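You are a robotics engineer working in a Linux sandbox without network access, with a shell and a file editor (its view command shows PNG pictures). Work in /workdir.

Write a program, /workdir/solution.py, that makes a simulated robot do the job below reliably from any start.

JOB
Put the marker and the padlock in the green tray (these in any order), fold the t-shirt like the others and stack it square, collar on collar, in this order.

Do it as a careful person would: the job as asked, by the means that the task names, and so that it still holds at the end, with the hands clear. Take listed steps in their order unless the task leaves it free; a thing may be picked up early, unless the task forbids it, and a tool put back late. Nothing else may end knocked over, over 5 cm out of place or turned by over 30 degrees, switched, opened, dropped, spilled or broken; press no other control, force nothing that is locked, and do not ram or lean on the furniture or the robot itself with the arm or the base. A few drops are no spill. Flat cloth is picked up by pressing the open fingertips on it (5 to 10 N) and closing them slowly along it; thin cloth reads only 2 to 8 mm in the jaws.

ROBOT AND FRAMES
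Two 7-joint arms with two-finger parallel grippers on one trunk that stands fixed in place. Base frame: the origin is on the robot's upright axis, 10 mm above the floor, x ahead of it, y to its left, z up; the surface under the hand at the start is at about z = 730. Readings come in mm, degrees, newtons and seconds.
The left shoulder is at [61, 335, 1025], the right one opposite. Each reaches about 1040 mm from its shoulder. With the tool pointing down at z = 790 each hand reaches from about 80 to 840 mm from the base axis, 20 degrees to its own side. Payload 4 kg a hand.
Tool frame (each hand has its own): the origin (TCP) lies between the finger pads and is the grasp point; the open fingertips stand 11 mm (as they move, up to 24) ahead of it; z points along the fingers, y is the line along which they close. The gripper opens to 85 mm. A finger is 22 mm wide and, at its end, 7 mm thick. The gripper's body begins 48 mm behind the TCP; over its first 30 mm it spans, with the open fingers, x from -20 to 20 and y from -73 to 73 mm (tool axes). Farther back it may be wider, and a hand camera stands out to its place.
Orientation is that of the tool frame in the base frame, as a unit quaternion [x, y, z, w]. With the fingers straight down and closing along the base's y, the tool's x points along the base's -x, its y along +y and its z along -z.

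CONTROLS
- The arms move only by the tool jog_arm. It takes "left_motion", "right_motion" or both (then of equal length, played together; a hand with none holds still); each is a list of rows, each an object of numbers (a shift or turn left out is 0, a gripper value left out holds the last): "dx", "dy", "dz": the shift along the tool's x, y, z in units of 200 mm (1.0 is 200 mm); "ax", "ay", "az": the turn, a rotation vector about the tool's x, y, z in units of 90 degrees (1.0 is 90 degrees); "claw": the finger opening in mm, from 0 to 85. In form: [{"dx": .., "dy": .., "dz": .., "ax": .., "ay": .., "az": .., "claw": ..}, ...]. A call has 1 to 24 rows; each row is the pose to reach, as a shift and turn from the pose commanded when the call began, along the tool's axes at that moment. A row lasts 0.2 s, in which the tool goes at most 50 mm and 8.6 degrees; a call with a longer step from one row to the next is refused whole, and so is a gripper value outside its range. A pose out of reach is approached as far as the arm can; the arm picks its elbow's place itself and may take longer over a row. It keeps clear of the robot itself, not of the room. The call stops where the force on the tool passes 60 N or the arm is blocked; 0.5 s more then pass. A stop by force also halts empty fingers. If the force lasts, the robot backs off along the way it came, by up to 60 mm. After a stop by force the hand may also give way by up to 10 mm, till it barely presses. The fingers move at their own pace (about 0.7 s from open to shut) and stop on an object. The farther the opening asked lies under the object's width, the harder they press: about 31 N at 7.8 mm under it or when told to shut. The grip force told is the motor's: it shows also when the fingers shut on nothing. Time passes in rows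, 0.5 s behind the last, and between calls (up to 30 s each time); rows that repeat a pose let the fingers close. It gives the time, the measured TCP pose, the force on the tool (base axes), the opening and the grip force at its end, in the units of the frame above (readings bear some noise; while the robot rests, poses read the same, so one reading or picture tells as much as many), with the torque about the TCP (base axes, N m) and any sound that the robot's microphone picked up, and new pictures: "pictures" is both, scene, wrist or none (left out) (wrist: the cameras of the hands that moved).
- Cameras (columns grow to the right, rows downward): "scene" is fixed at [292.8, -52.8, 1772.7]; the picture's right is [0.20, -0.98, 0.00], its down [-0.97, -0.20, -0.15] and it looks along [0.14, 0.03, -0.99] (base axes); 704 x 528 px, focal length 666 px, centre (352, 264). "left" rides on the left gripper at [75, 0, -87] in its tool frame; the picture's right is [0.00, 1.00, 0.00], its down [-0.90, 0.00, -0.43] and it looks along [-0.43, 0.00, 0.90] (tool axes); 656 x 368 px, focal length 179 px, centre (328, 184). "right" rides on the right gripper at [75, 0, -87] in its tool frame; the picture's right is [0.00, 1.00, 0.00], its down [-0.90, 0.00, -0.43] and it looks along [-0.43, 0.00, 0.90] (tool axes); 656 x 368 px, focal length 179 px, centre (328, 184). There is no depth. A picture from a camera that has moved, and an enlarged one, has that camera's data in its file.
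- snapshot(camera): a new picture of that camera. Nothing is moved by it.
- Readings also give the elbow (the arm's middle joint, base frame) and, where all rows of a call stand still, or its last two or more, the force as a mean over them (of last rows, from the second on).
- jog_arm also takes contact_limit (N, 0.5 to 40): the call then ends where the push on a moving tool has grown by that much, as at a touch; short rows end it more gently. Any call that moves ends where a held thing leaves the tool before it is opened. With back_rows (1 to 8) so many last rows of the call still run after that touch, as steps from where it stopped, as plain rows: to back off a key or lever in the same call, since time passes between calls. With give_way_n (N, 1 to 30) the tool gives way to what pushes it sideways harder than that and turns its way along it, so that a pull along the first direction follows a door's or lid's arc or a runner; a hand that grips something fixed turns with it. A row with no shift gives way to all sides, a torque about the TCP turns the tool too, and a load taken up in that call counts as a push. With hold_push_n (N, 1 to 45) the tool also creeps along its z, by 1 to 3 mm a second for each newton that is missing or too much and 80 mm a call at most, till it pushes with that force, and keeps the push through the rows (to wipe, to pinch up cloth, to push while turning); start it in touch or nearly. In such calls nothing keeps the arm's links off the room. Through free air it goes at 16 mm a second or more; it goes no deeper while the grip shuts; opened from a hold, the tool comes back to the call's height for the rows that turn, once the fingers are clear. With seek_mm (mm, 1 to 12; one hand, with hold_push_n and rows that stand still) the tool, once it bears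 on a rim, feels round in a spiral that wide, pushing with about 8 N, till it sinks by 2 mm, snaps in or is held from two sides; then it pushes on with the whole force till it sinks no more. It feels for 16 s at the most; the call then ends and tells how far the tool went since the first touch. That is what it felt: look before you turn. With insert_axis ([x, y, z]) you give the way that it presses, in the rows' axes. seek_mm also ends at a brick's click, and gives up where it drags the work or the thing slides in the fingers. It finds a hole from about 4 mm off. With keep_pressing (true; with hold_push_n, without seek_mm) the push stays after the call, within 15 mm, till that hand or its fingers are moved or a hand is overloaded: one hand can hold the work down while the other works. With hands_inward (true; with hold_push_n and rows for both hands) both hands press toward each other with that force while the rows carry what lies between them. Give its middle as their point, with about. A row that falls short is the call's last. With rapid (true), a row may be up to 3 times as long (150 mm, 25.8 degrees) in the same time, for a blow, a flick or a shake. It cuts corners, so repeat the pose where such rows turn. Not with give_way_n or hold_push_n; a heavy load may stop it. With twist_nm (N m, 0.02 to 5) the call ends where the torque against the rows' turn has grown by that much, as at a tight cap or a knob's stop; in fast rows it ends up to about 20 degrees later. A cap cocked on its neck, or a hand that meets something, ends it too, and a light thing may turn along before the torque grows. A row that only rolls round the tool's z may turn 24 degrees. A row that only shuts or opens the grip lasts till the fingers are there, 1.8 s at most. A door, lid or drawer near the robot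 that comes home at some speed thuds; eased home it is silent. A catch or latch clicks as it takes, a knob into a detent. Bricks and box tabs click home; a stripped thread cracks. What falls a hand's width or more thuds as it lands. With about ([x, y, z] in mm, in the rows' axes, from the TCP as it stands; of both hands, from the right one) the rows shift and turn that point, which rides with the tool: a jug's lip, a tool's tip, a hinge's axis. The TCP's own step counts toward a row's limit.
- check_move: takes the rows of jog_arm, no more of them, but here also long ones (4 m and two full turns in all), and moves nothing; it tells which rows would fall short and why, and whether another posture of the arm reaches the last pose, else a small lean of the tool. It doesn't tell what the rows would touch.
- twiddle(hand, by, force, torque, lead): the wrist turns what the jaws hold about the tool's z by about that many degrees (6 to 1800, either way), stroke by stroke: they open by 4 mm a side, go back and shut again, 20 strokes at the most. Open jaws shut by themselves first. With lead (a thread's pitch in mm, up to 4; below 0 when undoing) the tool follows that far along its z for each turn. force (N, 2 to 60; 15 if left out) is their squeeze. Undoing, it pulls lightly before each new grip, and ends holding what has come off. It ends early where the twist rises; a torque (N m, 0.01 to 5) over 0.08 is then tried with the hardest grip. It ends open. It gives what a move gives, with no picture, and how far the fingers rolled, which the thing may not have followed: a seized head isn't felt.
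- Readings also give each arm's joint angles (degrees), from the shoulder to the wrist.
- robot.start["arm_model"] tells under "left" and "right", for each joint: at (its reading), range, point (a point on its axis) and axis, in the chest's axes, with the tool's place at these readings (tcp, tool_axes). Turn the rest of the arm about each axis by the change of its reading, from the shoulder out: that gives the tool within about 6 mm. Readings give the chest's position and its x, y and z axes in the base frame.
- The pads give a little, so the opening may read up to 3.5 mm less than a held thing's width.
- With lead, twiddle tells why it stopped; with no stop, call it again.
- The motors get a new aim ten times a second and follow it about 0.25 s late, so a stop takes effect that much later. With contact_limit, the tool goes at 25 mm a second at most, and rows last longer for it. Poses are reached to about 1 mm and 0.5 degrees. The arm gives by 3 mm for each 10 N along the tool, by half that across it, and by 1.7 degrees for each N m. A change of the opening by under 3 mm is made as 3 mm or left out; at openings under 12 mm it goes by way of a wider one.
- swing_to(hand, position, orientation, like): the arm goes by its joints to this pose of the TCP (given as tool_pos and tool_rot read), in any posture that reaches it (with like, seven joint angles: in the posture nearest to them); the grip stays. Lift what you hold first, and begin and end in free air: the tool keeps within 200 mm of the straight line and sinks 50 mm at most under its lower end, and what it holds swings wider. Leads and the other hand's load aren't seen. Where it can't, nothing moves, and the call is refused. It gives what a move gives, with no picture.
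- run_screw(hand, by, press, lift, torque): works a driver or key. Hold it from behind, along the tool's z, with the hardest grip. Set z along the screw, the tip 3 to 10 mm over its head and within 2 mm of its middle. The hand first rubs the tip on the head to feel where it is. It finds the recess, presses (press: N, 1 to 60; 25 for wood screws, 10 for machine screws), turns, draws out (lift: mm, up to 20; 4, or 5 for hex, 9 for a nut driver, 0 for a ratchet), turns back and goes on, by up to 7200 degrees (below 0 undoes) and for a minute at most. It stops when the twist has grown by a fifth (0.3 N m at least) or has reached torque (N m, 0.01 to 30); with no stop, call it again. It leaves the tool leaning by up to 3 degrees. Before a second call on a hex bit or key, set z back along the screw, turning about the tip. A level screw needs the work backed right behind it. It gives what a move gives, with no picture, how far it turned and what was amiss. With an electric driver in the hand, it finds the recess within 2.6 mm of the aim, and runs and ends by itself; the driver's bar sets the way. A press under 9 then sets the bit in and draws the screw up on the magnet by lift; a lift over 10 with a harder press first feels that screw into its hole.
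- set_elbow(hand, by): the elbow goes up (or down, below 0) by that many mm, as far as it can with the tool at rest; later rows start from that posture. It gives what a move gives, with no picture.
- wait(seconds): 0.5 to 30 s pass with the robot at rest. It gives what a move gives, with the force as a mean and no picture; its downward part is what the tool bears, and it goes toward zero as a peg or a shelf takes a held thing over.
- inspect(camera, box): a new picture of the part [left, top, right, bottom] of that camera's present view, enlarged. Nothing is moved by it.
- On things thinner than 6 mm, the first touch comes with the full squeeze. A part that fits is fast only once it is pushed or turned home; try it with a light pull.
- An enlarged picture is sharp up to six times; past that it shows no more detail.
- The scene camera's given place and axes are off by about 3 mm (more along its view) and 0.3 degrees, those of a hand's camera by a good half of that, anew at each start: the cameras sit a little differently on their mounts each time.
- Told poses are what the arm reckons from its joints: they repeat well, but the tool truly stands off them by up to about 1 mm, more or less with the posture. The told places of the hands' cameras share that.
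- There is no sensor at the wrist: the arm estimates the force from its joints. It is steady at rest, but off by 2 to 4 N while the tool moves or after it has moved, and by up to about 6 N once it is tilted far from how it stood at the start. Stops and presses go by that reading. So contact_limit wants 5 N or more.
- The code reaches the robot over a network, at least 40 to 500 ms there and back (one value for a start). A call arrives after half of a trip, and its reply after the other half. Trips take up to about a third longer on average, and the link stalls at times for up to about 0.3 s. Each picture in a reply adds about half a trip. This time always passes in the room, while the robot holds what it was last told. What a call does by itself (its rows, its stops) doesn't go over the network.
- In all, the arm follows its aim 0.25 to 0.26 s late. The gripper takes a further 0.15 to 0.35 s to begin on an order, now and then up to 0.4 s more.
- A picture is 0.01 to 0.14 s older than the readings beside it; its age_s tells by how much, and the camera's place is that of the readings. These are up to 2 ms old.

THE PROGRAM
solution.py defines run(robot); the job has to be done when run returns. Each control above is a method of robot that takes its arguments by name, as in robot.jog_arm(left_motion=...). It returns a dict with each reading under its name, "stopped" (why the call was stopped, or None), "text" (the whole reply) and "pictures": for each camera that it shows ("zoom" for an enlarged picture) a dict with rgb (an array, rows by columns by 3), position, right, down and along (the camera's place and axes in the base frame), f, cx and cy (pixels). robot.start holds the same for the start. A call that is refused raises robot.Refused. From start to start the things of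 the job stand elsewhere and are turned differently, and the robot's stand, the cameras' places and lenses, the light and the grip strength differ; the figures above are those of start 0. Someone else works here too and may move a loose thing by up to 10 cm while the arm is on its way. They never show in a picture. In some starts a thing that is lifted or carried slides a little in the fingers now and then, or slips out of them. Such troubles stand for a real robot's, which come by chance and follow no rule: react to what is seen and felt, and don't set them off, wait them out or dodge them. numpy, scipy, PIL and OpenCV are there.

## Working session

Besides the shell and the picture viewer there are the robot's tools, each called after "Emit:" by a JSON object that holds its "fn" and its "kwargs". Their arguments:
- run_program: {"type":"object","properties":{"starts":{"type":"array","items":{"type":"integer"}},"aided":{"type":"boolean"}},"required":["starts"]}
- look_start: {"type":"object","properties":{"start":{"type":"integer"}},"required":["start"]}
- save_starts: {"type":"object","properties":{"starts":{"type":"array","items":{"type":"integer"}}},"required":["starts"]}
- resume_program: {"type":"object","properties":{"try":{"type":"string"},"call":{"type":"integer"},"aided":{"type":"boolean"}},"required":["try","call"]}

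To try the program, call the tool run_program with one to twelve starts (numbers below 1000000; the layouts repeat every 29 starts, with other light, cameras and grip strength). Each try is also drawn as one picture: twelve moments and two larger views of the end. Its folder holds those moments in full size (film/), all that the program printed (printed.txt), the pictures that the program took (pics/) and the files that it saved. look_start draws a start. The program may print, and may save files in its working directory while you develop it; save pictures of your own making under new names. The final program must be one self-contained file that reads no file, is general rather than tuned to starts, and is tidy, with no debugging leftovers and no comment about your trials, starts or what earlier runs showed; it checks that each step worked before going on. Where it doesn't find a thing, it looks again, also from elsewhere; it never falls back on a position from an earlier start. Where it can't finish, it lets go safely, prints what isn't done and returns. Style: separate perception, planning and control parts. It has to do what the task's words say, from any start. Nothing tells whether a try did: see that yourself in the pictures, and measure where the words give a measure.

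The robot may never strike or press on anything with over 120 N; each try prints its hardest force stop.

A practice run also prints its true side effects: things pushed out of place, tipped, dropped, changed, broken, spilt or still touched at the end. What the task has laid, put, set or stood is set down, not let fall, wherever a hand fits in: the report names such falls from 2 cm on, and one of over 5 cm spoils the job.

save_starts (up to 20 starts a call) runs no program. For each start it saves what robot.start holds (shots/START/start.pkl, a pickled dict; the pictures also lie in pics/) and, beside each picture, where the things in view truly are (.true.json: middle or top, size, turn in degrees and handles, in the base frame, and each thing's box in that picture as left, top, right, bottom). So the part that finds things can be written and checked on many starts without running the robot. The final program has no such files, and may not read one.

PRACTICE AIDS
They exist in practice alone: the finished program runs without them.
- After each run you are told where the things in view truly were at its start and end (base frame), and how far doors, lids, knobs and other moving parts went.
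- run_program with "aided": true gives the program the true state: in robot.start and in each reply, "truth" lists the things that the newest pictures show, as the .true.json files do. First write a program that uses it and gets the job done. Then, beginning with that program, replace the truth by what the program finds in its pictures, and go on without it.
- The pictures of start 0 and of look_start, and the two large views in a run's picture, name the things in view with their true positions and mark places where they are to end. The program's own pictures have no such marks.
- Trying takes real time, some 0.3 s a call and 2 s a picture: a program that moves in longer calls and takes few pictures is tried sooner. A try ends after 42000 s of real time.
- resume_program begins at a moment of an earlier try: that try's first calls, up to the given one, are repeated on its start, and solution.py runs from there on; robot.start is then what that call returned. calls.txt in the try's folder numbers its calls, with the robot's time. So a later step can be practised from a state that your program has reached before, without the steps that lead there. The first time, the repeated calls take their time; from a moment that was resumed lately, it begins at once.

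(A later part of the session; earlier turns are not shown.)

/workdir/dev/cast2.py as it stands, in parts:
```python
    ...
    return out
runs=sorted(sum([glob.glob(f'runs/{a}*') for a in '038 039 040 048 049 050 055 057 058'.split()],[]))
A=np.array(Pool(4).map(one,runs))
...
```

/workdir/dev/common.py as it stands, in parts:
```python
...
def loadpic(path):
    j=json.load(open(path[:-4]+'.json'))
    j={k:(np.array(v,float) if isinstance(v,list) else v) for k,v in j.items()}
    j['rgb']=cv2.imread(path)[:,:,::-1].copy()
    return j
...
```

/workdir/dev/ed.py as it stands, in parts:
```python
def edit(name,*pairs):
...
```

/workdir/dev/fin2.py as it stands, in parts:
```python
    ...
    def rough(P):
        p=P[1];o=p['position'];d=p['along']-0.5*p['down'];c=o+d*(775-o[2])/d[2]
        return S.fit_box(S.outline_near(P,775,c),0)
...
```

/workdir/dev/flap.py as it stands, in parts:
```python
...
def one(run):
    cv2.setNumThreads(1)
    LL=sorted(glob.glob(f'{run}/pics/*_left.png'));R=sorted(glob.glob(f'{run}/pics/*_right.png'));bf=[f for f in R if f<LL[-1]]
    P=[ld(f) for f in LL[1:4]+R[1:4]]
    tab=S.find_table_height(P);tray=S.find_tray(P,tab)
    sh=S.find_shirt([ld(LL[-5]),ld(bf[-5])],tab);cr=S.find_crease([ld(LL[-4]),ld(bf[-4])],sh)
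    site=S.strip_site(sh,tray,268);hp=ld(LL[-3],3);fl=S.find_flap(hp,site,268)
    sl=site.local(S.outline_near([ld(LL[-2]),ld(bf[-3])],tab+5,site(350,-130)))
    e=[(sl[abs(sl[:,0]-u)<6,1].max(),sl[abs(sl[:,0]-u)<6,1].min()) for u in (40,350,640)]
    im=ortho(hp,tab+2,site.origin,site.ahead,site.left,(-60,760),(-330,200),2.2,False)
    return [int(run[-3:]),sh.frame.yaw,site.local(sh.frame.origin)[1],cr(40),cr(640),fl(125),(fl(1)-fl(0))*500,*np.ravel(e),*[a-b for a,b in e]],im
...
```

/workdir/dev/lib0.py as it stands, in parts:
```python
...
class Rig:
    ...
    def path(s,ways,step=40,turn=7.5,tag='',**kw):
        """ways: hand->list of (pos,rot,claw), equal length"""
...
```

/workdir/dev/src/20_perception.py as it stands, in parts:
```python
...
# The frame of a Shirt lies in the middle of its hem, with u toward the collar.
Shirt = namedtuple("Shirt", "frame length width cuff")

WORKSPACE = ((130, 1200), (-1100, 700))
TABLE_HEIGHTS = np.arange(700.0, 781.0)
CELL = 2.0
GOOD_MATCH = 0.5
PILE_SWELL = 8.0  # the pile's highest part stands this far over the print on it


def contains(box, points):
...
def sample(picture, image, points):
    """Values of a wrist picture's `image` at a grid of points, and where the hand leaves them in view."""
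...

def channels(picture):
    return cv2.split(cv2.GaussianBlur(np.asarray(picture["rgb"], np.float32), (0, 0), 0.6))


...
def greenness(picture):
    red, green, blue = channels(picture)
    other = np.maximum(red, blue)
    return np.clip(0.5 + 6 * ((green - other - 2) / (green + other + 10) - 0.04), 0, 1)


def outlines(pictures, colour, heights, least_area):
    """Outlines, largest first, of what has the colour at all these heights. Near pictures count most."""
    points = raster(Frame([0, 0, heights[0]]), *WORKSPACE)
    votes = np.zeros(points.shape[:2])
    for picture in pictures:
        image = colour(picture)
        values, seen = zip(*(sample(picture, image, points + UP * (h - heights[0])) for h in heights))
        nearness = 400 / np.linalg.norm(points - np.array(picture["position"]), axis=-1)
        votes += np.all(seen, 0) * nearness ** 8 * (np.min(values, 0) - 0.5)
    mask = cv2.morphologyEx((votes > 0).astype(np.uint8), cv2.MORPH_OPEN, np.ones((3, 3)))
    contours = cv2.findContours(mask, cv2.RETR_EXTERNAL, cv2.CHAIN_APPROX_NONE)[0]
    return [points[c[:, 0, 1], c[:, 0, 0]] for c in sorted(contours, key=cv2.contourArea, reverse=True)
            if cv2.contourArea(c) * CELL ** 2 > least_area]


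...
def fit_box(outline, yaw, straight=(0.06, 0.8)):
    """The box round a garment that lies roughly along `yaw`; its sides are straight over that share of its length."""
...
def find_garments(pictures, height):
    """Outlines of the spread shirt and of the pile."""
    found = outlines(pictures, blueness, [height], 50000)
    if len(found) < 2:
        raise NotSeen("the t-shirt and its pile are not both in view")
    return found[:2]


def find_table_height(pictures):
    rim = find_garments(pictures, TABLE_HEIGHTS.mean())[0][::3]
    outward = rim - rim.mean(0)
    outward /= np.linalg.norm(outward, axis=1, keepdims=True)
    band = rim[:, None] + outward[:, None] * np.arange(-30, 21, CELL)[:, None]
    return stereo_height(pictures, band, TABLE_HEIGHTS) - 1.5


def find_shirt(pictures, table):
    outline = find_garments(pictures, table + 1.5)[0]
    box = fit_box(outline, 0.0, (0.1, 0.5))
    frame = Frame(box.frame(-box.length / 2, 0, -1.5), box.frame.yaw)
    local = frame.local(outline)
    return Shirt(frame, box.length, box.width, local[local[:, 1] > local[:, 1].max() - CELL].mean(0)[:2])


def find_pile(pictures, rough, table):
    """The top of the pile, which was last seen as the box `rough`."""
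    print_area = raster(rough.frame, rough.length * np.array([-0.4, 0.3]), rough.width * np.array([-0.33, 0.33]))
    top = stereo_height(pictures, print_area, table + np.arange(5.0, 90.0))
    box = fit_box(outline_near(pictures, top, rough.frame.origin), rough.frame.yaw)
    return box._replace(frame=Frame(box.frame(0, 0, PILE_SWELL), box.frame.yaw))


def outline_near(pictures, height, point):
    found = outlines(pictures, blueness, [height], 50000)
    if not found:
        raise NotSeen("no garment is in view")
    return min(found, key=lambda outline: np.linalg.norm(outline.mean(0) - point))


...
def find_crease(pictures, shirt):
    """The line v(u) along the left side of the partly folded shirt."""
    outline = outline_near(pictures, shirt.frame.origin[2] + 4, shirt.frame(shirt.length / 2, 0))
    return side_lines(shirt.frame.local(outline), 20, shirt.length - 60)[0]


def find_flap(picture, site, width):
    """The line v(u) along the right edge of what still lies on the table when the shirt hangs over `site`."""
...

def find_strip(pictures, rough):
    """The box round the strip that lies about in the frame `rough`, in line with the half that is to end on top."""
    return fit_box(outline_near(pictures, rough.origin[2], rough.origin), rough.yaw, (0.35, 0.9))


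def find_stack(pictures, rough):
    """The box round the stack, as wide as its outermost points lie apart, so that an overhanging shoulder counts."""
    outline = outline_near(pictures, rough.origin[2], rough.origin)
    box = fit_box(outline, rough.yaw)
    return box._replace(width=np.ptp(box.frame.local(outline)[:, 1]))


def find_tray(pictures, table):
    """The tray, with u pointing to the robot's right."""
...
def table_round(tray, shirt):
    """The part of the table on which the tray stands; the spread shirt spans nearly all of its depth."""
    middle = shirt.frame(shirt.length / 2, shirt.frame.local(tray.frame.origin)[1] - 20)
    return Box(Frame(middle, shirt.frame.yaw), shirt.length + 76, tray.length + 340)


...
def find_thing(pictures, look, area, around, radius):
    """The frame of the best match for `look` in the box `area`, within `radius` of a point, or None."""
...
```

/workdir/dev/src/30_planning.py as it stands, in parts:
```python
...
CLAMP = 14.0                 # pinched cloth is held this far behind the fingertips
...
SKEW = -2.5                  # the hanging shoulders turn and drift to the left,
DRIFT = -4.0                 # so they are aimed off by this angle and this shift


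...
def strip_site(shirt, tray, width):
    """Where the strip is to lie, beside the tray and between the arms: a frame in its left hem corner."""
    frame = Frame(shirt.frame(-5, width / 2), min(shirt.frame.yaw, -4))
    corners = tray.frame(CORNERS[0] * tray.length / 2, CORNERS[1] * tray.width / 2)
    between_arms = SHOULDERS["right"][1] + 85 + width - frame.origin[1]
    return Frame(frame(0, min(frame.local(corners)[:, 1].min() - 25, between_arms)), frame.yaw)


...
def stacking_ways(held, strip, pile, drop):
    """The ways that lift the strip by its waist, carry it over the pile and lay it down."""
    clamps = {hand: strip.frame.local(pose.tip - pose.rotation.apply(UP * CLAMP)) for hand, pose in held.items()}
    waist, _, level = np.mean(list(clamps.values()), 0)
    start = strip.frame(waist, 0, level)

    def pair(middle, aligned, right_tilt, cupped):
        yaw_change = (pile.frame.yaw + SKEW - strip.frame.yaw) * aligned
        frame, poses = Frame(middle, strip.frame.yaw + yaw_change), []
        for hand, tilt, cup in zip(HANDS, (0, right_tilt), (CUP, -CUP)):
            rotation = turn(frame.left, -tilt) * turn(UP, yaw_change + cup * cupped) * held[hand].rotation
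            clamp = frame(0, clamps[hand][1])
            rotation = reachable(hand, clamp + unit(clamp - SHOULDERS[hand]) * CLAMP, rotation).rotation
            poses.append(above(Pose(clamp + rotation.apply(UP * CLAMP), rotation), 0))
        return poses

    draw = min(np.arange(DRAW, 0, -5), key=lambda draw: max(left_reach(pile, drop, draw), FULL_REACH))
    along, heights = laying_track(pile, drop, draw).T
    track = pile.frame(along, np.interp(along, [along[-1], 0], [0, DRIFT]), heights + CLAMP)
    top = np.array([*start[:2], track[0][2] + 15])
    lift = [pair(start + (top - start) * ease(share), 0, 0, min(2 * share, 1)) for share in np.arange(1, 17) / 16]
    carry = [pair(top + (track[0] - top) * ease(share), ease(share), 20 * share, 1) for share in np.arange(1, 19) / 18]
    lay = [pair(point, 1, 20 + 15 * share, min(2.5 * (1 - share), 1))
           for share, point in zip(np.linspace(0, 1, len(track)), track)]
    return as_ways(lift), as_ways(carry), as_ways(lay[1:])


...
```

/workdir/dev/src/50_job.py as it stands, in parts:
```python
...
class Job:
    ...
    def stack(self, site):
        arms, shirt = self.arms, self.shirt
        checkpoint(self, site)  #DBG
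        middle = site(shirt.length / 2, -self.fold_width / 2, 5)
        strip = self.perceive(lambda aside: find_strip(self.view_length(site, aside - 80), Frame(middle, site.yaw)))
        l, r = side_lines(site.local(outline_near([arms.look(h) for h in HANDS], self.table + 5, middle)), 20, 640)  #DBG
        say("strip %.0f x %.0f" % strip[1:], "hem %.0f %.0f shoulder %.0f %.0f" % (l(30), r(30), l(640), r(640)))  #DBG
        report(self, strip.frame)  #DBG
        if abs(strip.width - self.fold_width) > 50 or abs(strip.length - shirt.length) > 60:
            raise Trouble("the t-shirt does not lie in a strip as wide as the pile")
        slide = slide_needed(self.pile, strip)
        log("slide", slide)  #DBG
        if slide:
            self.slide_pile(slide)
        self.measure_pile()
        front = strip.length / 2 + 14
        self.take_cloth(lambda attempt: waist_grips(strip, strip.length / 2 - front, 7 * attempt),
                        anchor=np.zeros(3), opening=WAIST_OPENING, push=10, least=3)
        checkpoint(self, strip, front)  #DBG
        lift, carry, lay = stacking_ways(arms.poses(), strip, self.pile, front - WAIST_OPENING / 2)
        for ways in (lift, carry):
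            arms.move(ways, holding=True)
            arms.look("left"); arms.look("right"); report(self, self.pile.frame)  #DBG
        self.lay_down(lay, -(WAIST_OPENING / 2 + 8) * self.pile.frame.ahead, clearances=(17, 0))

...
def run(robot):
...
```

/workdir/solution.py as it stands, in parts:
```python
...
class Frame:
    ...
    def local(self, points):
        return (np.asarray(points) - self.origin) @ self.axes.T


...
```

```bash
cd /workdir; cat > /tmp/e2.py <<'E'
import sys;sys.path[:0]=['dev']
from ed import edit
edit('20_perception.py',
('''Shirt = namedtuple("Shirt", "frame length width cuff")
''','''Shirt = namedtuple("Shirt", "frame length width cuff")
# A Strip is the box round the shirt with both sides folded; its collar lies that far left of its middle line.
Strip = namedtuple("Strip", "frame length width collar")
'''),
('''PILE_SWELL = 8.0  # the pile's highest part stands this far over the print on it
''','''PILE_SWELL = 8.0                     # the pile's highest part stands this far over the print on it
BEIGE = np.array([1.04, 1.0, 0.89])  # the table and the walls, which are the brightest things in view
'''),
('''def channels(picture):
    return cv2.split(cv2.GaussianBlur(np.asarray(picture["rgb"], np.float32), (0, 0), 0.6))
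''','''def softened(picture):
    return cv2.GaussianBlur(np.asarray(picture["rgb"], np.float32), (0, 0), 0.6)


def channels(picture):
    """Red, green and blue without the camera's colour cast."""
    image = softened(picture)
    pixels = image[::4, ::4].reshape(-1, 3) + 1
    pixels = pixels[pixels.max(1) < 252]
    bright = pixels[pixels.min(1) >= np.percentile(pixels.min(1), 80)]
    gains = BEIGE / np.median(bright / bright[:, 1:2], 0)
    return cv2.split(np.minimum(image * np.float32(gains / gains.min()), 255))
'''),
('''    red, green, blue = channels(picture)
    tint, seen = sample(picture, np.log((blue + 4) / (red + 4)), points)
    coloured = (blue > 1.25 * red) | (greenness(picture) > 0.5) | (red < 60)
    plain = seen & on_table & (sample(picture, coloured, points)[0] < 0.5)
''','''    red, green, blue = cv2.split(softened(picture))
    tint, seen = sample(picture, np.log((blue + 4) / (red + 4)), points)
    plain = seen & on_table & (sample(picture, blue_green_or_dark(picture), points)[0] < 0.5)
'''),
('''def outlines(pictures''','''def blue_green_or_dark(picture):
    red, _, blue = channels(picture)
    return (blue > 1.25 * red) | (greenness(picture) > 0.5) | (red < 60)


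def outlines(pictures'''),
('def find_strip(','def find_stack(','''def find_strip(pictures, rough):
    """The strip that lies about in the frame `rough`; the collar's two tips are its farthest points."""
    outline = outline_near(pictures, rough.origin[2], rough.origin)
    box = fit_box(outline, rough.yaw)
    u, v, _ = box.frame.local(outline).T
    tips = [v[side & (u > u[side].max() - CELL)].mean() for side in (v > 0, v < 0)]
    return Strip(*box, np.mean(tips))


'''))
edit('30_planning.py',
('''DRIFT = -4.0                 # so they are aimed off by this angle and this shift
''','''DRIFT = -3.0                 # so they are aimed off by this angle and this shift
COLLAR_PLAY = 12.0           # they may leave the pile's edges by this much to bring collar onto collar
'''),
('''    track = pile.frame(along, np.interp(along, [along[-1], 0], [0, DRIFT]), heights + CLAMP)
''','''    aim = DRIFT - np.clip(strip.collar, -COLLAR_PLAY, COLLAR_PLAY)
    track = pile.frame(along, np.interp(along, [along[-1], 0], [0, aim]), heights + CLAMP)
'''))
edit('50_job.py',('"strip %.0f x %.0f" % strip[1:]','"strip %.0f x %.0f" % strip[1:3]'))
E
python /tmp/e2.py; python dev/final.py
cat > dev/t10.py <<'E'
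import sys,glob;sys.path[:0]=['dev','.']
from common import *
import solution as N, final058 as O
from multiprocessing import Pool
def meas(S,run,g):
    LL=sorted(glob.glob(f'{run}/pics/*_left.png'));R=sorted(glob.glob(f'{run}/pics/*_right.png'));bf=[f for f in R if f<LL[-1]]
    def ld(f,o=85):
        p=dict(loadpic(f),opening=o);p['rgb']=(p['rgb']*g['left' in f]).clip(0,255).astype('u1');return p
    P=[ld(f) for f in LL[1:4]+R[1:4]]
    tab=S.find_table_height(P);tray=S.find_tray(P,tab);sh=S.find_shirt(P,tab);area=S.table_round(tray,sh)
    pile=S.find_pile([ld(f) for f in R[4:6]],S.fit_box(S.find_garments(P,tab+30)[1],sh.frame.yaw),tab)
    sh=S.find_shirt([ld(LL[-5]),ld(bf[-5])],tab);cr=S.find_crease([ld(LL[-4]),ld(bf[-4])],sh)
    site=S.strip_site(sh,tray,268);fl=S.find_flap(ld(LL[-3],3),site,268)
    th=[]
    for f in (LL[4],LL[-6]):
        for t in S.THINGS:
            p=S.find_thing([ld(f)],t.look,area,tray.frame.origin,380);th+=list(p.origin[:2]) if p else [0,0]
    return [tab,*tray.frame.origin[:2],*sh.frame.origin[:2],*sh[1:3],*sh.cuff,*pile.frame.origin,*pile[1:],cr(40),cr(640),fl(125),*th]
def one(run):
    cv2.setNumThreads(1);rng=np.random.default_rng(int(run[-3:]));out=[]
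    for S,g in((O,np.ones((2,3))),(N,np.ones((2,3))),(N,np.exp(rng.choice([-1,1],(2,1))*np.array([.11,0,-.11])+rng.normal(0,.025,(2,3))+rng.uniform(-.25,.05,(2,1))))):
        try: out.append(meas(S,run,g))
        except Exception as e: print(run,len(out),repr(e));out.append([np.nan]*25)
    return out
runs=[r for r in sorted(sum([glob.glob(f'runs/{a}*') for a in '038 039 040 048 049 050 055 057 058'.split()],[])) if '436' not in r]
A=np.array(Pool(4).map(one,runs));np.save('out/t10.npy',A)
names='tab tx ty sx sy sl sw cu cv px py pz pl pw c40 c640 flap lx ly mx my Lx Ly Mx My'.split()
print(' '.join('%4s'%n for n in names))
for a,b in((1,0),(2,1)):
    D=A[:,a]-A[:,b];print(' '.join('%4.1f'%x for x in np.nanmedian(D,0)));print(' '.join('%4.1f'%x for x in np.nanpercentile(abs(D),95,axis=0)))
    for r,d in zip(runs,D):
        bad={n:round(x) for n,x in zip(names,d) if abs(x)>7}
        if bad:print(r[-3:],bad)
print('pile size range',np.nanmin(A[:,1:,12:14],(0,1)),np.nanmax(A[:,1:,12:14],(0,1)))
E
time python dev/t10.py
```

```text
undefined set()
unused {None, '__init__', 'run', '_', '__call__'}
1191 lines; long: []
runs/040_start312 0 ValueError('operands could not be broadcast together with shapes (368,656,3) (1,2,3) ')
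runs/040_start312 1 ValueError('operands could not be broadcast together with shapes (368,656,3) (1,2,3) ')
runs/040_start312 2 ValueError('operands could not be broadcast together with shapes (368,656,3) (1,2,3) ')
runs/040_start313 0 ValueError('operands could not be broadcast together with shapes (368,656,3) (1,2,3) ')
runs/040_start313 1 ValueError('operands could not be broadcast together with shapes (368,656,3) (1,2,3) ')
runs/040_start313 2 ValueError('operands could not be broadcast together with shapes (368,656,3) (1,2,3) ')
runs/040_start314 0 ValueError('operands could not be broadcast together with shapes (368,656,3) (1,2,3) ')
runs/040_start314 1 ValueError('operands could not be broadcast together with shapes (368,656,3) (1,2,3) ')
runs/040_start314 2 ValueError('operands could not be broadcast together with shapes (368,656,3) (1,2,3) ')
runs/040_start315 0 ValueError('operands could not be broadcast together with shapes (368,656,3) (1,2,3) ')
runs/040_start315 1 ValueError('operands could not be broadcast together with shapes (368,656,3) (1,2,3) ')
runs/040_start315 2 ValueError('operands could not be broadcast together with shapes (368,656,3) (1,2,3) ')
runs/040_start316 0 ValueError('operands could not be broadcast together with shapes (368,656,3) (1,2,3) ')
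runs/040_start316 1 ValueError('operands could not be broadcast together with shapes (368,656,3) (1,2,3) ')
runs/040_start316 2 ValueError('operands could not be broadcast together with shapes (368,656,3) (1,2,3) ')
runs/040_start317 0 ValueError('operands could not be broadcast together with shapes (368,656,3) (1,2,3) ')
runs/040_start317 1 ValueError('operands could not be broadcast together with shapes (368,656,3) (1,2,3) ')
runs/040_start317 2 ValueError('operands could not be broadcast together with shapes (368,656,3) (1,2,3) ')
runs/040_start318 0 ValueError('operands could not be broadcast together with shapes (368,656,3) (1,2,3) ')
runs/040_start318 1 ValueError('operands could not be broadcast together with shapes (368,656,3) (1,2,3) ')
runs/040_start318 2 ValueError('operands could not be broadcast together with shapes (368,656,3) (1,2,3) ')
runs/048_start327 0 ValueError('operands could not be broadcast together with shapes (368,656,3) (1,2,3) ')
runs/048_start327 1 ValueError('operands could not be broadcast together with shapes (368,656,3) (1,2,3) ')
runs/048_start327 2 ValueError('operands could not be broadcast together with shapes (368,656,3) (1,2,3) ')
runs/048_start328 0 ValueError('operands could not be broadcast together with shapes (368,656,3) (1,2,3) ')
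runs/048_start328 1 ValueError('operands could not be broadcast together with shapes (368,656,3) (1,2,3) ')
runs/048_start328 2 ValueError('operands could not be broadcast together with shapes (368,656,3) (1,2,3) ')
runs/048_start350 0 ValueError('operands could not be broadcast together with shapes (368,656,3) (1,2,3) ')
runs/048_start350 1 ValueError('operands could not be broadcast together with shapes (368,656,3) (1,2,3) ')
runs/048_start350 2 ValueError('operands could not be broadcast together with shapes (368,656,3) (1,2,3) ')
runs/048_start351 0 ValueError('operands could not be broadcast together with shapes (368,656,3) (1,2,3) ')
runs/048_start351 1 ValueError('operands could not be broadcast together with shapes (368,656,3) (1,2,3) ')
runs/048_start351 2 ValueError('operands could not be broadcast together with shapes (368,656,3) (1,2,3) ')
runs/048_start353 0 ValueError('operands could not be broadcast together with shapes (368,656,3) (1,2,3) ')
runs/048_start353 1 ValueError('operands could not be broadcast together with shapes (368,656,3) (1,2,3) ')
runs/048_start353 2 ValueError('operands could not be broadcast together with shapes (368,656,3) (1,2,3) ')
runs/048_start360 0 ValueError('operands could not be broadcast together with shapes (368,656,3) (1,2,3) ')
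runs/048_start360 1 ValueError('operands could not be broadcast together with shapes (368,656,3) (1,2,3) ')
runs/048_start360 2 ValueError('operands could not be broadcast together with shapes (368,656,3) (1,2,3) ')
runs/048_start362 0 ValueError('operands could not be broadcast together with shapes (368,656,3) (1,2,3) ')
runs/048_start362 1 ValueError('operands could not be broadcast together with shapes (368,656,3) (1,2,3) ')
runs/048_start362 2 ValueError('operands could not be broadcast together with shapes (368,656,3) (1,2,3) ')
runs/050_start453 0 ValueError('operands could not be broadcast together with shapes (368,656,3) (1,2,3) ')
runs/050_start453 1 ValueError('operands could not be broadcast together with shapes (368,656,3) (1,2,3) ')
runs/050_start453 2 ValueError('operands could not be broadcast together with shapes (368,656,3) (1,2,3) ')
runs/050_start457 0 ValueError('operands could not be broadcast together with shapes (368,656,3) (1,2,3) ')
runs/050_start457 1 ValueError('operands could not be broadcast together with shapes (368,656,3) (1,2,3) ')
runs/050_start457 2 ValueError('operands could not be broadcast together with shapes (368,656,3) (1,2,3) ')
runs/050_start460 0 ValueError('operands could not be broadcast together with shapes (368,656,3) (1,2,3) ')
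runs/050_start460 1 ValueError('operands could not be broadcast together with shapes (368,656,3) (1,2,3) ')
runs/050_start460 2 ValueError('operands could not be broadcast together with shapes (368,656,3) (1,2,3) ')
runs/050_start463 0 ValueError('operands could not be broadcast together with shapes (368,656,3) (1,2,3) ')
runs/050_start463 1 ValueError('operands could not be broadcast together with shapes (368,656,3) (1,2,3) ')
runs/050_start463 2 ValueError('operands could not be broadcast together with shapes (368,656,3) (1,2,3) ')
runs/050_start466 0 ValueError('operands could not be broadcast together with shapes (368,656,3) (1,2,3) ')
runs/050_start466 1 ValueError('operands could not be broadcast together with shapes (368,656,3) (1,2,3) ')
runs/050_start466 2 ValueError('operands could not be broadcast together with shapes (368,656,3) (1,2,3) ')
runs/055_start500 0 ValueError('operands could not be broadcast together with shapes (368,656,3) (1,2,3) ')
runs/055_start500 1 ValueError('operands could not be broadcast together with shapes (368,656,3) (1,2,3) ')
runs/055_start500 2 ValueError('operands could not be broadcast together with shapes (368,656,3) (1,2,3) ')
runs/055_start501 0 ValueError('operands could not be broadcast together with shapes (368,656,3) (1,2,3) ')
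runs/055_start501 1 ValueError('operands could not be broadcast together with shapes (368,656,3) (1,2,3) ')
runs/055_start501 2 ValueError('operands could not be broadcast together with shapes (368,656,3) (1,2,3) ')
runs/057_start523 0 ValueError('operands could not be broadcast together with shapes (368,656,3) (1,2,3) ')
runs/057_start523 1 ValueError('operands could not be broadcast together with shapes (368,656,3) (1,2,3) ')
runs/057_start523 2 ValueError('operands could not be broadcast together with shapes (368,656,3) (1,2,3) ')
runs/058_start524 0 ValueError('operands could not be broadcast together with shapes (368,656,3) (1,2,3) ')
runs/058_start524 1 ValueError('operands could not be broadcast together with shapes (368,656,3) (1,2,3) ')
runs/058_start524 2 ValueError('operands could not be broadcast together with shapes (368,656,3) (1,2,3) ')
runs/058_start525 0 ValueError('operands could not be broadcast together with shapes (368,656,3) (1,2,3) ')
runs/058_start525 1 ValueError('operands could not be broadcast together with shapes (368,656,3) (1,2,3) ')
runs/058_start525 2 ValueError('operands could not be broadcast together with shapes (368,656,3) (1,2,3) ')
runs/058_start526 0 ValueError('operands could not be broadcast together with shapes (368,656,3) (1,2,3) ')
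runs/058_start526 1 ValueError('operands could not be broadcast together with shapes (368,656,3) (1,2,3) ')
runs/058_start526 2 ValueError('operands could not be broadcast together with shapes (368,656,3) (1,2,3) ')
runs/058_start527 0 ValueError('operands could not be broadcast together with shapes (368,656,3) (1,2,3) ')runs/038_start205 0 ValueError('operands could not be broadcast together with shapes (368,656,3) (1,2,3) ')
runs/038_start205 1 ValueError('operands could not be broadcast together with shapes (368,656,3) (1,2,3) ')
runs/038_start205 2 ValueError('operands could not be broadcast together with shapes (368,656,3) (1,2,3) ')
runs/038_start220 0 ValueError('operands could not be broadcast together with shapes (368,656,3) (1,2,3) ')
runs/038_start220 1 ValueError('operands could not be broadcast together with shapes (368,656,3) (1,2,3) ')
runs/038_start220 2 ValueError('operands could not be broadcast together with shapes (368,656,3) (1,2,3) ')
runs/039_start300 0 ValueError('operands could not be broadcast together with shapes (368,656,3) (1,2,3) ')
runs/039_start300 1 ValueError('operands could not be broadcast together with shapes (368,656,3) (1,2,3) ')
runs/039_start300 2 ValueError('operands could not be broadcast together with shapes (368,656,3) (1,2,3) ')
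runs/039_start301 0 ValueError('operands could not be broadcast together with shapes (368,656,3) (1,2,3) ')
runs/039_start301 1 ValueError('operands could not be broadcast together with shapes (368,656,3) (1,2,3) ')
runs/039_start301 2 ValueError('operands could not be broadcast together with shapes (368,656,3) (1,2,3) ')
runs/039_start302 0 ValueError('operands could not be broadcast together with shapes (368,656,3) (1,2,3) ')
runs/039_start302 1 ValueError('operands could not be broadcast together with shapes (368,656,3) (1,2,3) ')
runs/039_start302 2 ValueError('operands could not be broadcast together with shapes (368,656,3) (1,2,3) ')
runs/039_start303 0 ValueError('operands could not be broadcast together with shapes (368,656,3) (1,2,3) ')
runs/039_start303 1 ValueError('operands could not be broadcast together with shapes (368,656,3) (1,2,3) ')
runs/039_start303 2 ValueError('operands could not be broadcast together with shapes (368,656,3) (1,2,3) ')
runs/039_start304 0 ValueError('operands could not be broadcast together with shapes (368,656,3) (1,2,3) ')
runs/039_start304 1 ValueError('operands could not be broadcast together with shapes (368,656,3) (1,2,3) ')
runs/039_start304 2 ValueError('operands could not be broadcast together with shapes (368,656,3) (1,2,3) ')
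runs/049_start410 0 ValueError('operands could not be broadcast together with shapes (368,656,3) (1,2,3) ')
runs/049_start410 1 ValueError('operands could not be broadcast together with shapes (368,656,3) (1,2,3) ')
runs/049_start410 2 ValueError('operands could not be broadcast together with shapes (368,656,3) (1,2,3) ')
runs/049_start411 0 ValueError('operands could not be broadcast together with shapes (368,656,3) (1,2,3) ')
runs/049_start411 1 ValueError('operands could not be broadcast together with shapes (368,656,3) (1,2,3) ')
runs/049_start411 2 ValueError('operands could not be broadcast together with shapes (368,656,3) (1,2,3) ')
runs/049_start412 0 ValueError('operands could not be broadcast together with shapes (368,656,3) (1,2,3) ')
runs/049_start412 1 ValueError('operands could not be broadcast together with shapes (368,656,3) (1,2,3) ')
runs/049_start412 2 ValueError('operands could not be broadcast together with shapes (368,656,3) (1,2,3) ')
runs/049_start413 0 ValueError('operands could not be broadcast together with shapes (368,656,3) (1,2,3) ')
runs/049_start413 1 ValueError('operands could not be broadcast together with shapes (368,656,3) (1,2,3) ')
runs/049_start413 2 ValueError('operands could not be broadcast together with shapes (368,656,3) (1,2,3) ')
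runs/049_start414 0 ValueError('operands could not be broadcast together with shapes (368,656,3) (1,2,3) ')
runs/049_start414 1 ValueError('operands could not be broadcast together with shapes (368,656,3) (1,2,3) ')
runs/049_start414 2 ValueError('operands could not be broadcast together with shapes (368,656,3) (1,2,3) ')
runs/049_start415 0 ValueError('operands could not be broadcast together with shapes (368,656,3) (1,2,3) ')
runs/049_start415 1 ValueError('operands could not be broadcast together with shapes (368,656,3) (1,2,3) ')
runs/049_start415 2 ValueError('operands could not be broadcast together with shapes (368,656,3) (1,2,3) ')
runs/049_start416 0 ValueError('operands could not be broadcast together with shapes (368,656,3) (1,2,3) ')
runs/049_start416 1 ValueError('operands could not be broadcast together with shapes (368,656,3) (1,2,3) ')
runs/049_start416 2 ValueError('operands could not be broadcast together with shapes (368,656,3) (1,2,3) ')
runs/057_start516 0 ValueError('operands could not be broadcast together with shapes (368,656,3) (1,2,3) ')
runs/057_start516 1 ValueError('operands could not be broadcast together with shapes (368,656,3) (1,2,3) ')
runs/057_start516 2 ValueError('operands could not be broadcast together with shapes (368,656,3) (1,2,3) ')
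runs/057_start517 0 ValueError('operands could not be broadcast together with shapes (368,656,3) (1,2,3) ')
runs/057_start517 1 ValueError('operands could not be broadcast together with shapes (368,656,3) (1,2,3) ')
runs/057_start517 2 ValueError('operands could not be broadcast together with shapes (368,656,3) (1,2,3) ')
runs/057_start518 0 ValueError('operands could not be broadcast together with shapes (368,656,3) (1,2,3) ')
runs/057_start518 1 ValueError('operands could not be broadcast together with shapes (368,656,3) (1,2,3) ')
runs/057_start518 2 ValueError('operands could not be broadcast together with shapes (368,656,3) (1,2,3) ')
runs/057_start519 0 ValueError('operands could not be broadcast together with shapes (368,656,3) (1,2,3) ')
runs/057_start519 1 ValueError('operands could not be broadcast together with shapes (368,656,3) (1,2,3) ')
runs/057_start519 2 ValueError('operands could not be broadcast together with shapes (368,656,3) (1,2,3) ')
runs/057_start520 0 ValueError('operands could not be broadcast together with shapes (368,656,3) (1,2,3) ')
runs/057_start520 1 ValueError('operands could not be broadcast together with shapes (368,656,3) (1,2,3) ')
runs/057_start520 2 ValueError('operands could not be broadcast together with shapes (368,656,3) (1,2,3) ')
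runs/057_start521 0 ValueError('operands could not be broadcast together with shapes (368,656,3) (1,2,3) ')
runs/057_start521 1 ValueError('operands could not be broadcast together with shapes (368,656,3) (1,2,3) ')
runs/057_start521 2 ValueError('operands could not be broadcast together with shapes (368,656,3) (1,2,3) ')
< truncated lines 139-163 >
...s (368,656,3) (1,2,3) ')
runs/039_start308 1 ValueError('operands could not be broadcast together with shapes (368,656,3) (1,2,3) ')
runs/039_start308 2 ValueError('operands could not be broadcast together with shapes (368,656,3) (1,2,3) ')
runs/039_start309 0 ValueError('operands could not be broadcast together with shapes (368,656,3) (1,2,3) ')
runs/039_start309 1 ValueError('operands could not be broadcast together with shapes (368,656,3) (1,2,3) ')
runs/039_start309 2 ValueError('operands could not be broadcast together with shapes (368,656,3) (1,2,3) ')
runs/039_start310 0 ValueError('operands could not be broadcast together with shapes (368,656,3) (1,2,3) ')
runs/039_start310 1 ValueError('operands could not be broadcast together with shapes (368,656,3) (1,2,3) ')
runs/039_start310 2 ValueError('operands could not be broadcast together with shapes (368,656,3) (1,2,3) ')
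runs/039_start311 0 ValueError('operands could not be broadcast together with shapes (368,656,3) (1,2,3) ')
runs/039_start311 1 ValueError('operands could not be broadcast together with shapes (368,656,3) (1,2,3) ')
runs/039_start311 2 ValueError('operands could not be broadcast together with shapes (368,656,3) (1,2,3) ')
runs/048_start365 0 ValueError('operands could not be broadcast together with shapes (368,656,3) (1,2,3) ')
runs/048_start365 1 ValueError('operands could not be broadcast together with shapes (368,656,3) (1,2,3) ')
runs/048_start365 2 ValueError('operands could not be broadcast together with shapes (368,656,3) (1,2,3) ')
runs/048_start373 0 ValueError('operands could not be broadcast together with shapes (368,656,3) (1,2,3) ')
runs/048_start373 1 ValueError('operands could not be broadcast together with shapes (368,656,3) (1,2,3) ')
runs/048_start373 2 ValueError('operands could not be broadcast together with shapes (368,656,3) (1,2,3) ')
runs/048_start376 0 ValueError('operands could not be broadcast together with shapes (368,656,3) (1,2,3) ')
runs/048_start376 1 ValueError('operands could not be broadcast together with shapes (368,656,3) (1,2,3) ')
runs/048_start376 2 ValueError('operands could not be broadcast together with shapes (368,656,3) (1,2,3) ')
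runs/049_start406 0 ValueError('operands could not be broadcast together with shapes (368,656,3) (1,2,3) ')
runs/049_start406 1 ValueError('operands could not be broadcast together with shapes (368,656,3) (1,2,3) ')
runs/049_start406 2 ValueError('operands could not be broadcast together with shapes (368,656,3) (1,2,3) ')
runs/049_start407 0 ValueError('operands could not be broadcast together with shapes (368,656,3) (1,2,3) ')
runs/049_start407 1 ValueError('operands could not be broadcast together with shapes (368,656,3) (1,2,3) ')
runs/049_start407 2 ValueError('operands could not be broadcast together with shapes (368,656,3) (1,2,3) ')
runs/049_start408 0 ValueError('operands could not be broadcast together with shapes (368,656,3) (1,2,3) ')
runs/049_start408 1 ValueError('operands could not be broadcast together with shapes (368,656,3) (1,2,3) ')
runs/049_start408 2 ValueError('operands could not be broadcast together with shapes (368,656,3) (1,2,3) ')
runs/049_start409 0 ValueError('operands could not be broadcast together with shapes (368,656,3) (1,2,3) ')
runs/049_start409 1 ValueError('operands could not be broadcast together with shapes (368,656,3) (1,2,3) ')
runs/049_start409 2 ValueError('operands could not be broadcast together with shapes (368,656,3) (1,2,3) ')
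runs/055_start509 0 ValueError('operands could not be broadcast together with shapes (368,656,3) (1,2,3) ')
runs/055_start509 1 ValueError('operands could not be broadcast together with shapes (368,656,3) (1,2,3) ')
runs/055_start509 2 ValueError('operands could not be broadcast together with shapes (368,656,3) (1,2,3) ')
runs/055_start510 0 ValueError('operands could not be broadcast together with shapes (368,656,3) (1,2,3) ')
runs/055_start510 1 ValueError('operands could not be broadcast together with shapes (368,656,3) (1,2,3) ')
runs/055_start510 2 ValueError('operands could not be broadcast together with shapes (368,656,3) (1,2,3) ')
runs/055_start511 0 ValueError('operands could not be broadcast together with shapes (368,656,3) (1,2,3) ')
runs/055_start511 1 ValueError('operands could not be broadcast together with shapes (368,656,3) (1,2,3) ')
runs/055_start511 2 ValueError('operands could not be broadcast together with shapes (368,656,3) (1,2,3) ')
runs/057_start512 0 ValueError('operands could not be broadcast together with shapes (368,656,3) (1,2,3) ')
runs/057_start512 1 ValueError('operands could not be broadcast together with shapes (368,656,3) (1,2,3) ')
runs/057_start512 2 ValueError('operands could not be broadcast together with shapes (368,656,3) (1,2,3) ')
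runs/057_start513 0 ValueError('operands could not be broadcast together with shapes (368,656,3) (1,2,3) ')
runs/057_start513 1 ValueError('operands could not be broadcast together with shapes (368,656,3) (1,2,3) ')
runs/057_start513 2 ValueError('operands could not be broadcast together with shapes (368,656,3) (1,2,3) ')
runs/057_start514 0 ValueError('operands could not be broadcast together with shapes (368,656,3) (1,2,3) ')
runs/057_start514 1 ValueError('operands could not be broadcast together with shapes (368,656,3) (1,2,3) ')
runs/057_start514 2 ValueError('operands could not be broadcast together with shapes (368,656,3) (1,2,3) ')
runs/057_start515 0 ValueError('operands could not be broadcast together with shapes (368,656,3) (1,2,3) ')
runs/057_start515 1 ValueError('operands could not be broadcast together with shapes (368,656,3) (1,2,3) ')
runs/057_start515 2 ValueError('operands could not be broadcast together with shapes (368,656,3) (1,2,3) ')
runs/040_start319 0 ValueError('operands could not be broadcast together with shapes (368,656,3) (1,2,3) ')
runs/040_start319 1 ValueError('operands could not be broadcast together with shapes (368,656,3) (1,2,3) ')
runs/040_start319 2 ValueError('operands could not be broadcast together with shapes (368,656,3) (1,2,3) ')
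runs/040_start320 0 ValueError('operands could not be broadcast together with shapes (368,656,3) (1,2,3) ')
runs/040_start320 1 ValueError('operands could not be broadcast together with shapes (368,656,3) (1,2,3) ')
runs/040_start320 2 ValueError('operands could not be broadcast together with shapes (368,656,3) (1,2,3) ')
runs/040_start322 0 ValueError('operands could not be broadcast together with shapes (368,656,3) (1,2,3) ')
runs/040_start322 1 ValueError('operands could not be broadcast together with shapes (368,656,3) (1,2,3) ')
runs/040_start322 2 ValueError('operands could not be broadcast together with shapes (368,656,3) (1,2,3) ')
runs/040_start323 0 ValueError('operands could not be broadcast together with shapes (368,656,3) (1,2,3) ')
runs/040_start323 1 ValueError('operands could not be broadcast together with shapes (368,656,3) (1,2,3) ')
runs/040_start323 2 ValueError('operands could not be broadcast together with shapes (368,656,3) (1,2,3) ')
runs/040_start324 0 ValueError('operands could not be broadcast together with shapes (368,656,3) (1,2,3) ')
runs/040_start324 1 ValueError('operands could not be broadcast together with shapes (368,656,3) (1,2,3) ')
runs/040_start324 2 ValueError('operands could not be broadcast together with shapes (368,656,3) (1,2,3) ')
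runs/048_start325 0 ValueError('operands could not be broadcast together with shapes (368,656,3) (1,2,3) ')
runs/048_start325 1 ValueError('operands could not be broadcast together with shapes (368,656,3) (1,2,3) ')
runs/048_start325 2 ValueError('operands could not be broadcast together with shapes (368,656,3) (1,2,3) ')
runs/048_start326 0 ValueError('operands could not be broadcast together with shapes (368,656,3) (1,2,3) ')
runs/048_start326 1 ValueError('operands could not be broadcast together with shapes (368,656,3) (1,2,3) ')
runs/048_start326 2 ValueError('operands could not be broadcast together with shapes (368,656,3) (1,2,3) ')
runs/049_start417 0 ValueError('operands could not be broadcast together with shapes (368,656,3) (1,2,3) ')
runs/049_start417 1 ValueError('operands could not be broadcast together with shapes (368,656,3) (1,2,3) ')
runs/049_start417 2 ValueError('operands could not be broadcast together with shapes (368,656,3) (1,2,3) ')
runs/050_start437 0 ValueError('operands could not be broadcast together with shapes (368,656,3) (1,2,3) ')
runs/050_start437 1 ValueError('operands could not be broadcast together with shapes (368,656,3) (1,2,3) ')
runs/050_start437 2 ValueError('operands could not be broadcast together with shapes (368,656,3) (1,2,3) ')
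runs/050_start438 0 ValueError('operands could not be broadcast together with shapes (368,656,3) (1,2,3) ')
runs/050_start438 1 ValueError('operands could not be broadcast together with shapes (368,656,3) (1,2,3) ')
runs/050_start438 2 ValueError('operands could not be broadcast together with shapes (368,656,3) (1,2,3) ')
runs/050_start440 0 ValueError('operands could not be broadcast together with shapes (368,656,3) (1,2,3) ')
runs/050_start440 1 ValueError('operands could not be broadcast together with shapes (368,656,3) (1,2,3) ')
runs/050_start440 2 ValueError('operands could not be broadcast together with shapes (368,656,3) (1,2,3) ')
runs/050_start445 0 ValueError('operands could not be broadcast together with shapes (368,656,3) (1,2,3) ')
runs/050_start445 1 ValueError('operands could not be broadcast together with shapes (368,656,3) (1,2,3) ')
runs/050_start445 2 ValueError('operands could not be broadcast together with shapes (368,656,3) (1,2,3) ')
runs/050_start449 0 ValueError('operands could not be broadcast together with shapes (368,656,3) (1,2,3) ')
runs/050_start449 1 ValueError('operands could not be broadcast together with shapes (368,656,3) (1,2,3) ')
runs/050_start449 2 ValueError('operands could not be broadcast together with shapes (368,656,3) (1,2,3) ')
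runs/050_start451 0 ValueError('operands could not be broadcast together with shapes (368,656,3) (1,2,3) ')
runs/050_start451 1 ValueError('operands could not be broadcast together with shapes (368,656,3) (1,2,3) ')
runs/050_start451 2 ValueError('operands could not be broadcast together with shapes (368,656,3) (1,2,3) ')
runs/055_start502 0 ValueError('operands could not be broadcast together with shapes (368,656,3) (1,2,3) ')
runs/055_start502 1 ValueError('operands could not be broadcast together with shapes (368,656,3) (1,2,3) ')
runs/055_start502 2 ValueError('operands could not be broadcast together with shapes (368,656,3) (1,2,3) ')
runs/055_start503 0 ValueError('operands could not be broadcast together with shapes (368,656,3) (1,2,3) ')
runs/055_start503 1 ValueError('operands could not be broadcast together with shapes (368,656,3) (1,2,3) ')
runs/055_start503 2 ValueError('operands could not be broadcast together with shapes (368,656,3) (1,2,3) ')
runs/055_start504 0 ValueError('operands could not be broadcast together with shapes (368,656,3) (1,2,3) ')
runs/055_start504 1 ValueError('operands could not be broadcast together with shapes (368,656,3) (1,2,3) ')
runs/055_start504 2 ValueError('operands could not be broadcast together with shapes (368,656,3) (1,2,3) ')
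runs/055_start505 0 ValueError('operands could not be broadcast together with shapes (368,656,3) (1,2,3) ')
runs/055_start505 1 ValueError('operands could not be broadcast together with shapes (368,656,3) (1,2,3) ')
runs/055_start505 2 ValueError('operands could not be broadcast together with shapes (368,656,3) (1,2,3) ')
runs/055_start506 0 ValueError('operands could not be broadcast together with shapes (368,656,3) (1,2,3) ')
runs/055_start506 1 ValueError('operands could not be broadcast together with shapes (368,656,3) (1,2,3) ')
runs/055_start506 2 ValueError('operands could not be broadcast together with shapes (368,656,3) (1,2,3) ')
runs/055_start507 0 ValueError('operands could not be broadcast together with shapes (368,656,3) (1,2,3) ')
runs/055_start507 1 ValueError('operands could not be broadcast together with shapes (368,656,3) (1,2,3) ')
runs/055_start507 2 ValueError('operands could not be broadcast together with shapes (368,656,3) (1,2,3) ')
runs/055_start508 0 ValueError('operands could not be broadcast together with shapes (368,656,3) (1,2,3) ')
runs/055_start508 1 ValueError('operands could not be broadcast together with shapes (368,656,3) (1,2,3) ')
runs/055_start508 2 ValueError('operands could not be broadcast together with shapes (368,656,3) (1,2,3) ')

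runs/058_start534 1 ValueError('operands could not be broadcast together with shapes (368,656,3) (1,2,3) ')
runs/058_start534 2 ValueError('operands could not be broadcast together with shapes (368,656,3) (1,2,3) ')
runs/058_start535 0 ValueError('operands could not be broadcast together with shapes (368,656,3) (1,2,3) ')
runs/058_start535 1 ValueError('operands could not be broadcast together with shapes (368,656,3) (1,2,3) ')
runs/058_start535 2 ValueError('operands could not be broadcast together with shapes (368,656,3) (1,2,3) ')

runs/058_start527 1 ValueError('operands could not be broadcast together with shapes (368,656,3) (1,2,3) ')
runs/058_start527 2 ValueError('operands could not be broadcast together with shapes (368,656,3) (1,2,3) ')
runs/058_start528 0 ValueError('operands could not be broadcast together with shapes (368,656,3) (1,2,3) ')
runs/058_start528 1 ValueError('operands could not be broadcast together with shapes (368,656,3) (1,2,3) ')
runs/058_start528 2 ValueError('operands could not be broadcast together with shapes (368,656,3) (1,2,3) ')
runs/058_start529 0 ValueError('operands could not be broadcast together with shapes (368,656,3) (1,2,3) ')
runs/058_start529 1 ValueError('operands could not be broadcast together with shapes (368,656,3) (1,2,3) ')
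runs/058_start529 2 ValueError('operands could not be broadcast together with shapes (368,656,3) (1,2,3) ')
 tab   tx   ty   sx   sy   sl   sw   cu   cv   px   py   pz   pl   pw  c40 c640 flap   lx   ly   mx   my   Lx   Ly   Mx   My
 nan  nan  nan  nan  nan  nan  nan  nan  nan  nan  nan  nan  nan  nan  nan  nan  nan  nan  nan  nan  nan  nan  nan  nan  nan
 nan  nan  nan  nan  nan  nan  nan  nan  nan  nan  nan  nan  nan  nan  nan  nan  nan  nan  nan  nan  nan  nan  nan  nan  nan
 nan  nan  nan  nan  nan  nan  nan  nan  nan  nan  nan  nan  nan  nan  nan  nan  nan  nan  nan  nan  nan  nan  nan  nan  nan
 nan  nan  nan  nan  nan  nan  nan  nan  nan  nan  nan  nan  nan  nan  nan  nan  nan  nan  nan  nan  nan  nan  nan  nan  nan
pile size range [nan nan] [nan nan]/workdir/dev/t10.py:30: RuntimeWarning: All-NaN slice encountered
  D=A[:,a]-A[:,b];print(' '.join('%4.1f'%x for x in np.nanmedian(D,0)));print(' '.join('%4.1f'%x for x in np.nanpercentile(abs(D),95,axis=0)))
numpy/lib/_nanfunctions_impl.py:1617: RuntimeWarning: All-NaN slice encountered
  return fnb._ureduce(a,
/workdir/dev/t10.py:34: RuntimeWarning: All-NaN slice encountered
  print('pile size range',np.nanmin(A[:,1:,12:14],(0,1)),np.nanmax(A[:,1:,12:14],(0,1)))

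real	0m1.393s
user	0m2.417s
sys	0m0.175s
```

```bash
cd /workdir && cat dev/t10.py && wc -l solution.py
```

```text
import sys,glob;sys.path[:0]=['dev','.']
from common import *
import solution as N, final058 as O
from multiprocessing import Pool
def meas(S,run,g):
    LL=sorted(glob.glob(f'{run}/pics/*_left.png'));R=sorted(glob.glob(f'{run}/pics/*_right.png'));bf=[f for f in R if f<LL[-1]]
    def ld(f,o=85):
        p=dict(loadpic(f),opening=o);p['rgb']=(p['rgb']*g['left' in f]).clip(0,255).astype('u1');return p
    P=[ld(f) for f in LL[1:4]+R[1:4]]
    tab=S.find_table_height(P);tray=S.find_tray(P,tab);sh=S.find_shirt(P,tab);area=S.table_round(tray,sh)
    pile=S.find_pile([ld(f) for f in R[4:6]],S.fit_box(S.find_garments(P,tab+30)[1],sh.frame.yaw),tab)
    sh=S.find_shirt([ld(LL[-5]),ld(bf[-5])],tab);cr=S.find_crease([ld(LL[-4]),ld(bf[-4])],sh)
    site=S.strip_site(sh,tray,268);fl=S.find_flap(ld(LL[-3],3),site,268)
    th=[]
    for f in (LL[4],LL[-6]):
        for t in S.THINGS:
            p=S.find_thing([ld(f)],t.look,area,tray.frame.origin,380);th+=list(p.origin[:2]) if p else [0,0]
    return [tab,*tray.frame.origin[:2],*sh.frame.origin[:2],*sh[1:3],*sh.cuff,*pile.frame.origin,*pile[1:],cr(40),cr(640),fl(125),*th]
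def one(run):
    cv2.setNumThreads(1);rng=np.random.default_rng(int(run[-3:]));out=[]
    for S,g in((O,np.ones((2,3))),(N,np.ones((2,3))),(N,np.exp(rng.choice([-1,1],(2,1))*np.array([.11,0,-.11])+rng.normal(0,.025,(2,3))+rng.uniform(-.25,.05,(2,1))))):
        try: out.append(meas(S,run,g))
        except Exception as e: print(run,len(out),repr(e));out.append([np.nan]*25)
    return out
runs=[r for r in sorted(sum([glob.glob(f'runs/{a}*') for a in '038 039 040 048 049 050 055 057 058'.split()],[])) if '436' not in r]
A=np.array(Pool(4).map(one,runs));np.save('out/t10.npy',A)
names='tab tx ty sx sy sl sw cu cv px py pz pl pw c40 c640 flap lx ly mx my Lx Ly Mx My'.split()
print(' '.join('%4s'%n for n in names))
for a,b in((1,0),(2,1)):
    D=A[:,a]-A[:,b];print(' '.join('%4.1f'%x for x in np.nanmedian(D,0)));print(' '.join('%4.1f'%x for x in np.nanpercentile(abs(D),95,axis=0)))
    for r,d in zip(runs,D):
        bad={n:round(x) for n,x in zip(names,d) if abs(x)>7}
        if bad:print(r[-3:],bad)
print('pile size range',np.nanmin(A[:,1:,12:14],(0,1)),np.nanmax(A[:,1:,12:14],(0,1)))
1191 solution.py
```

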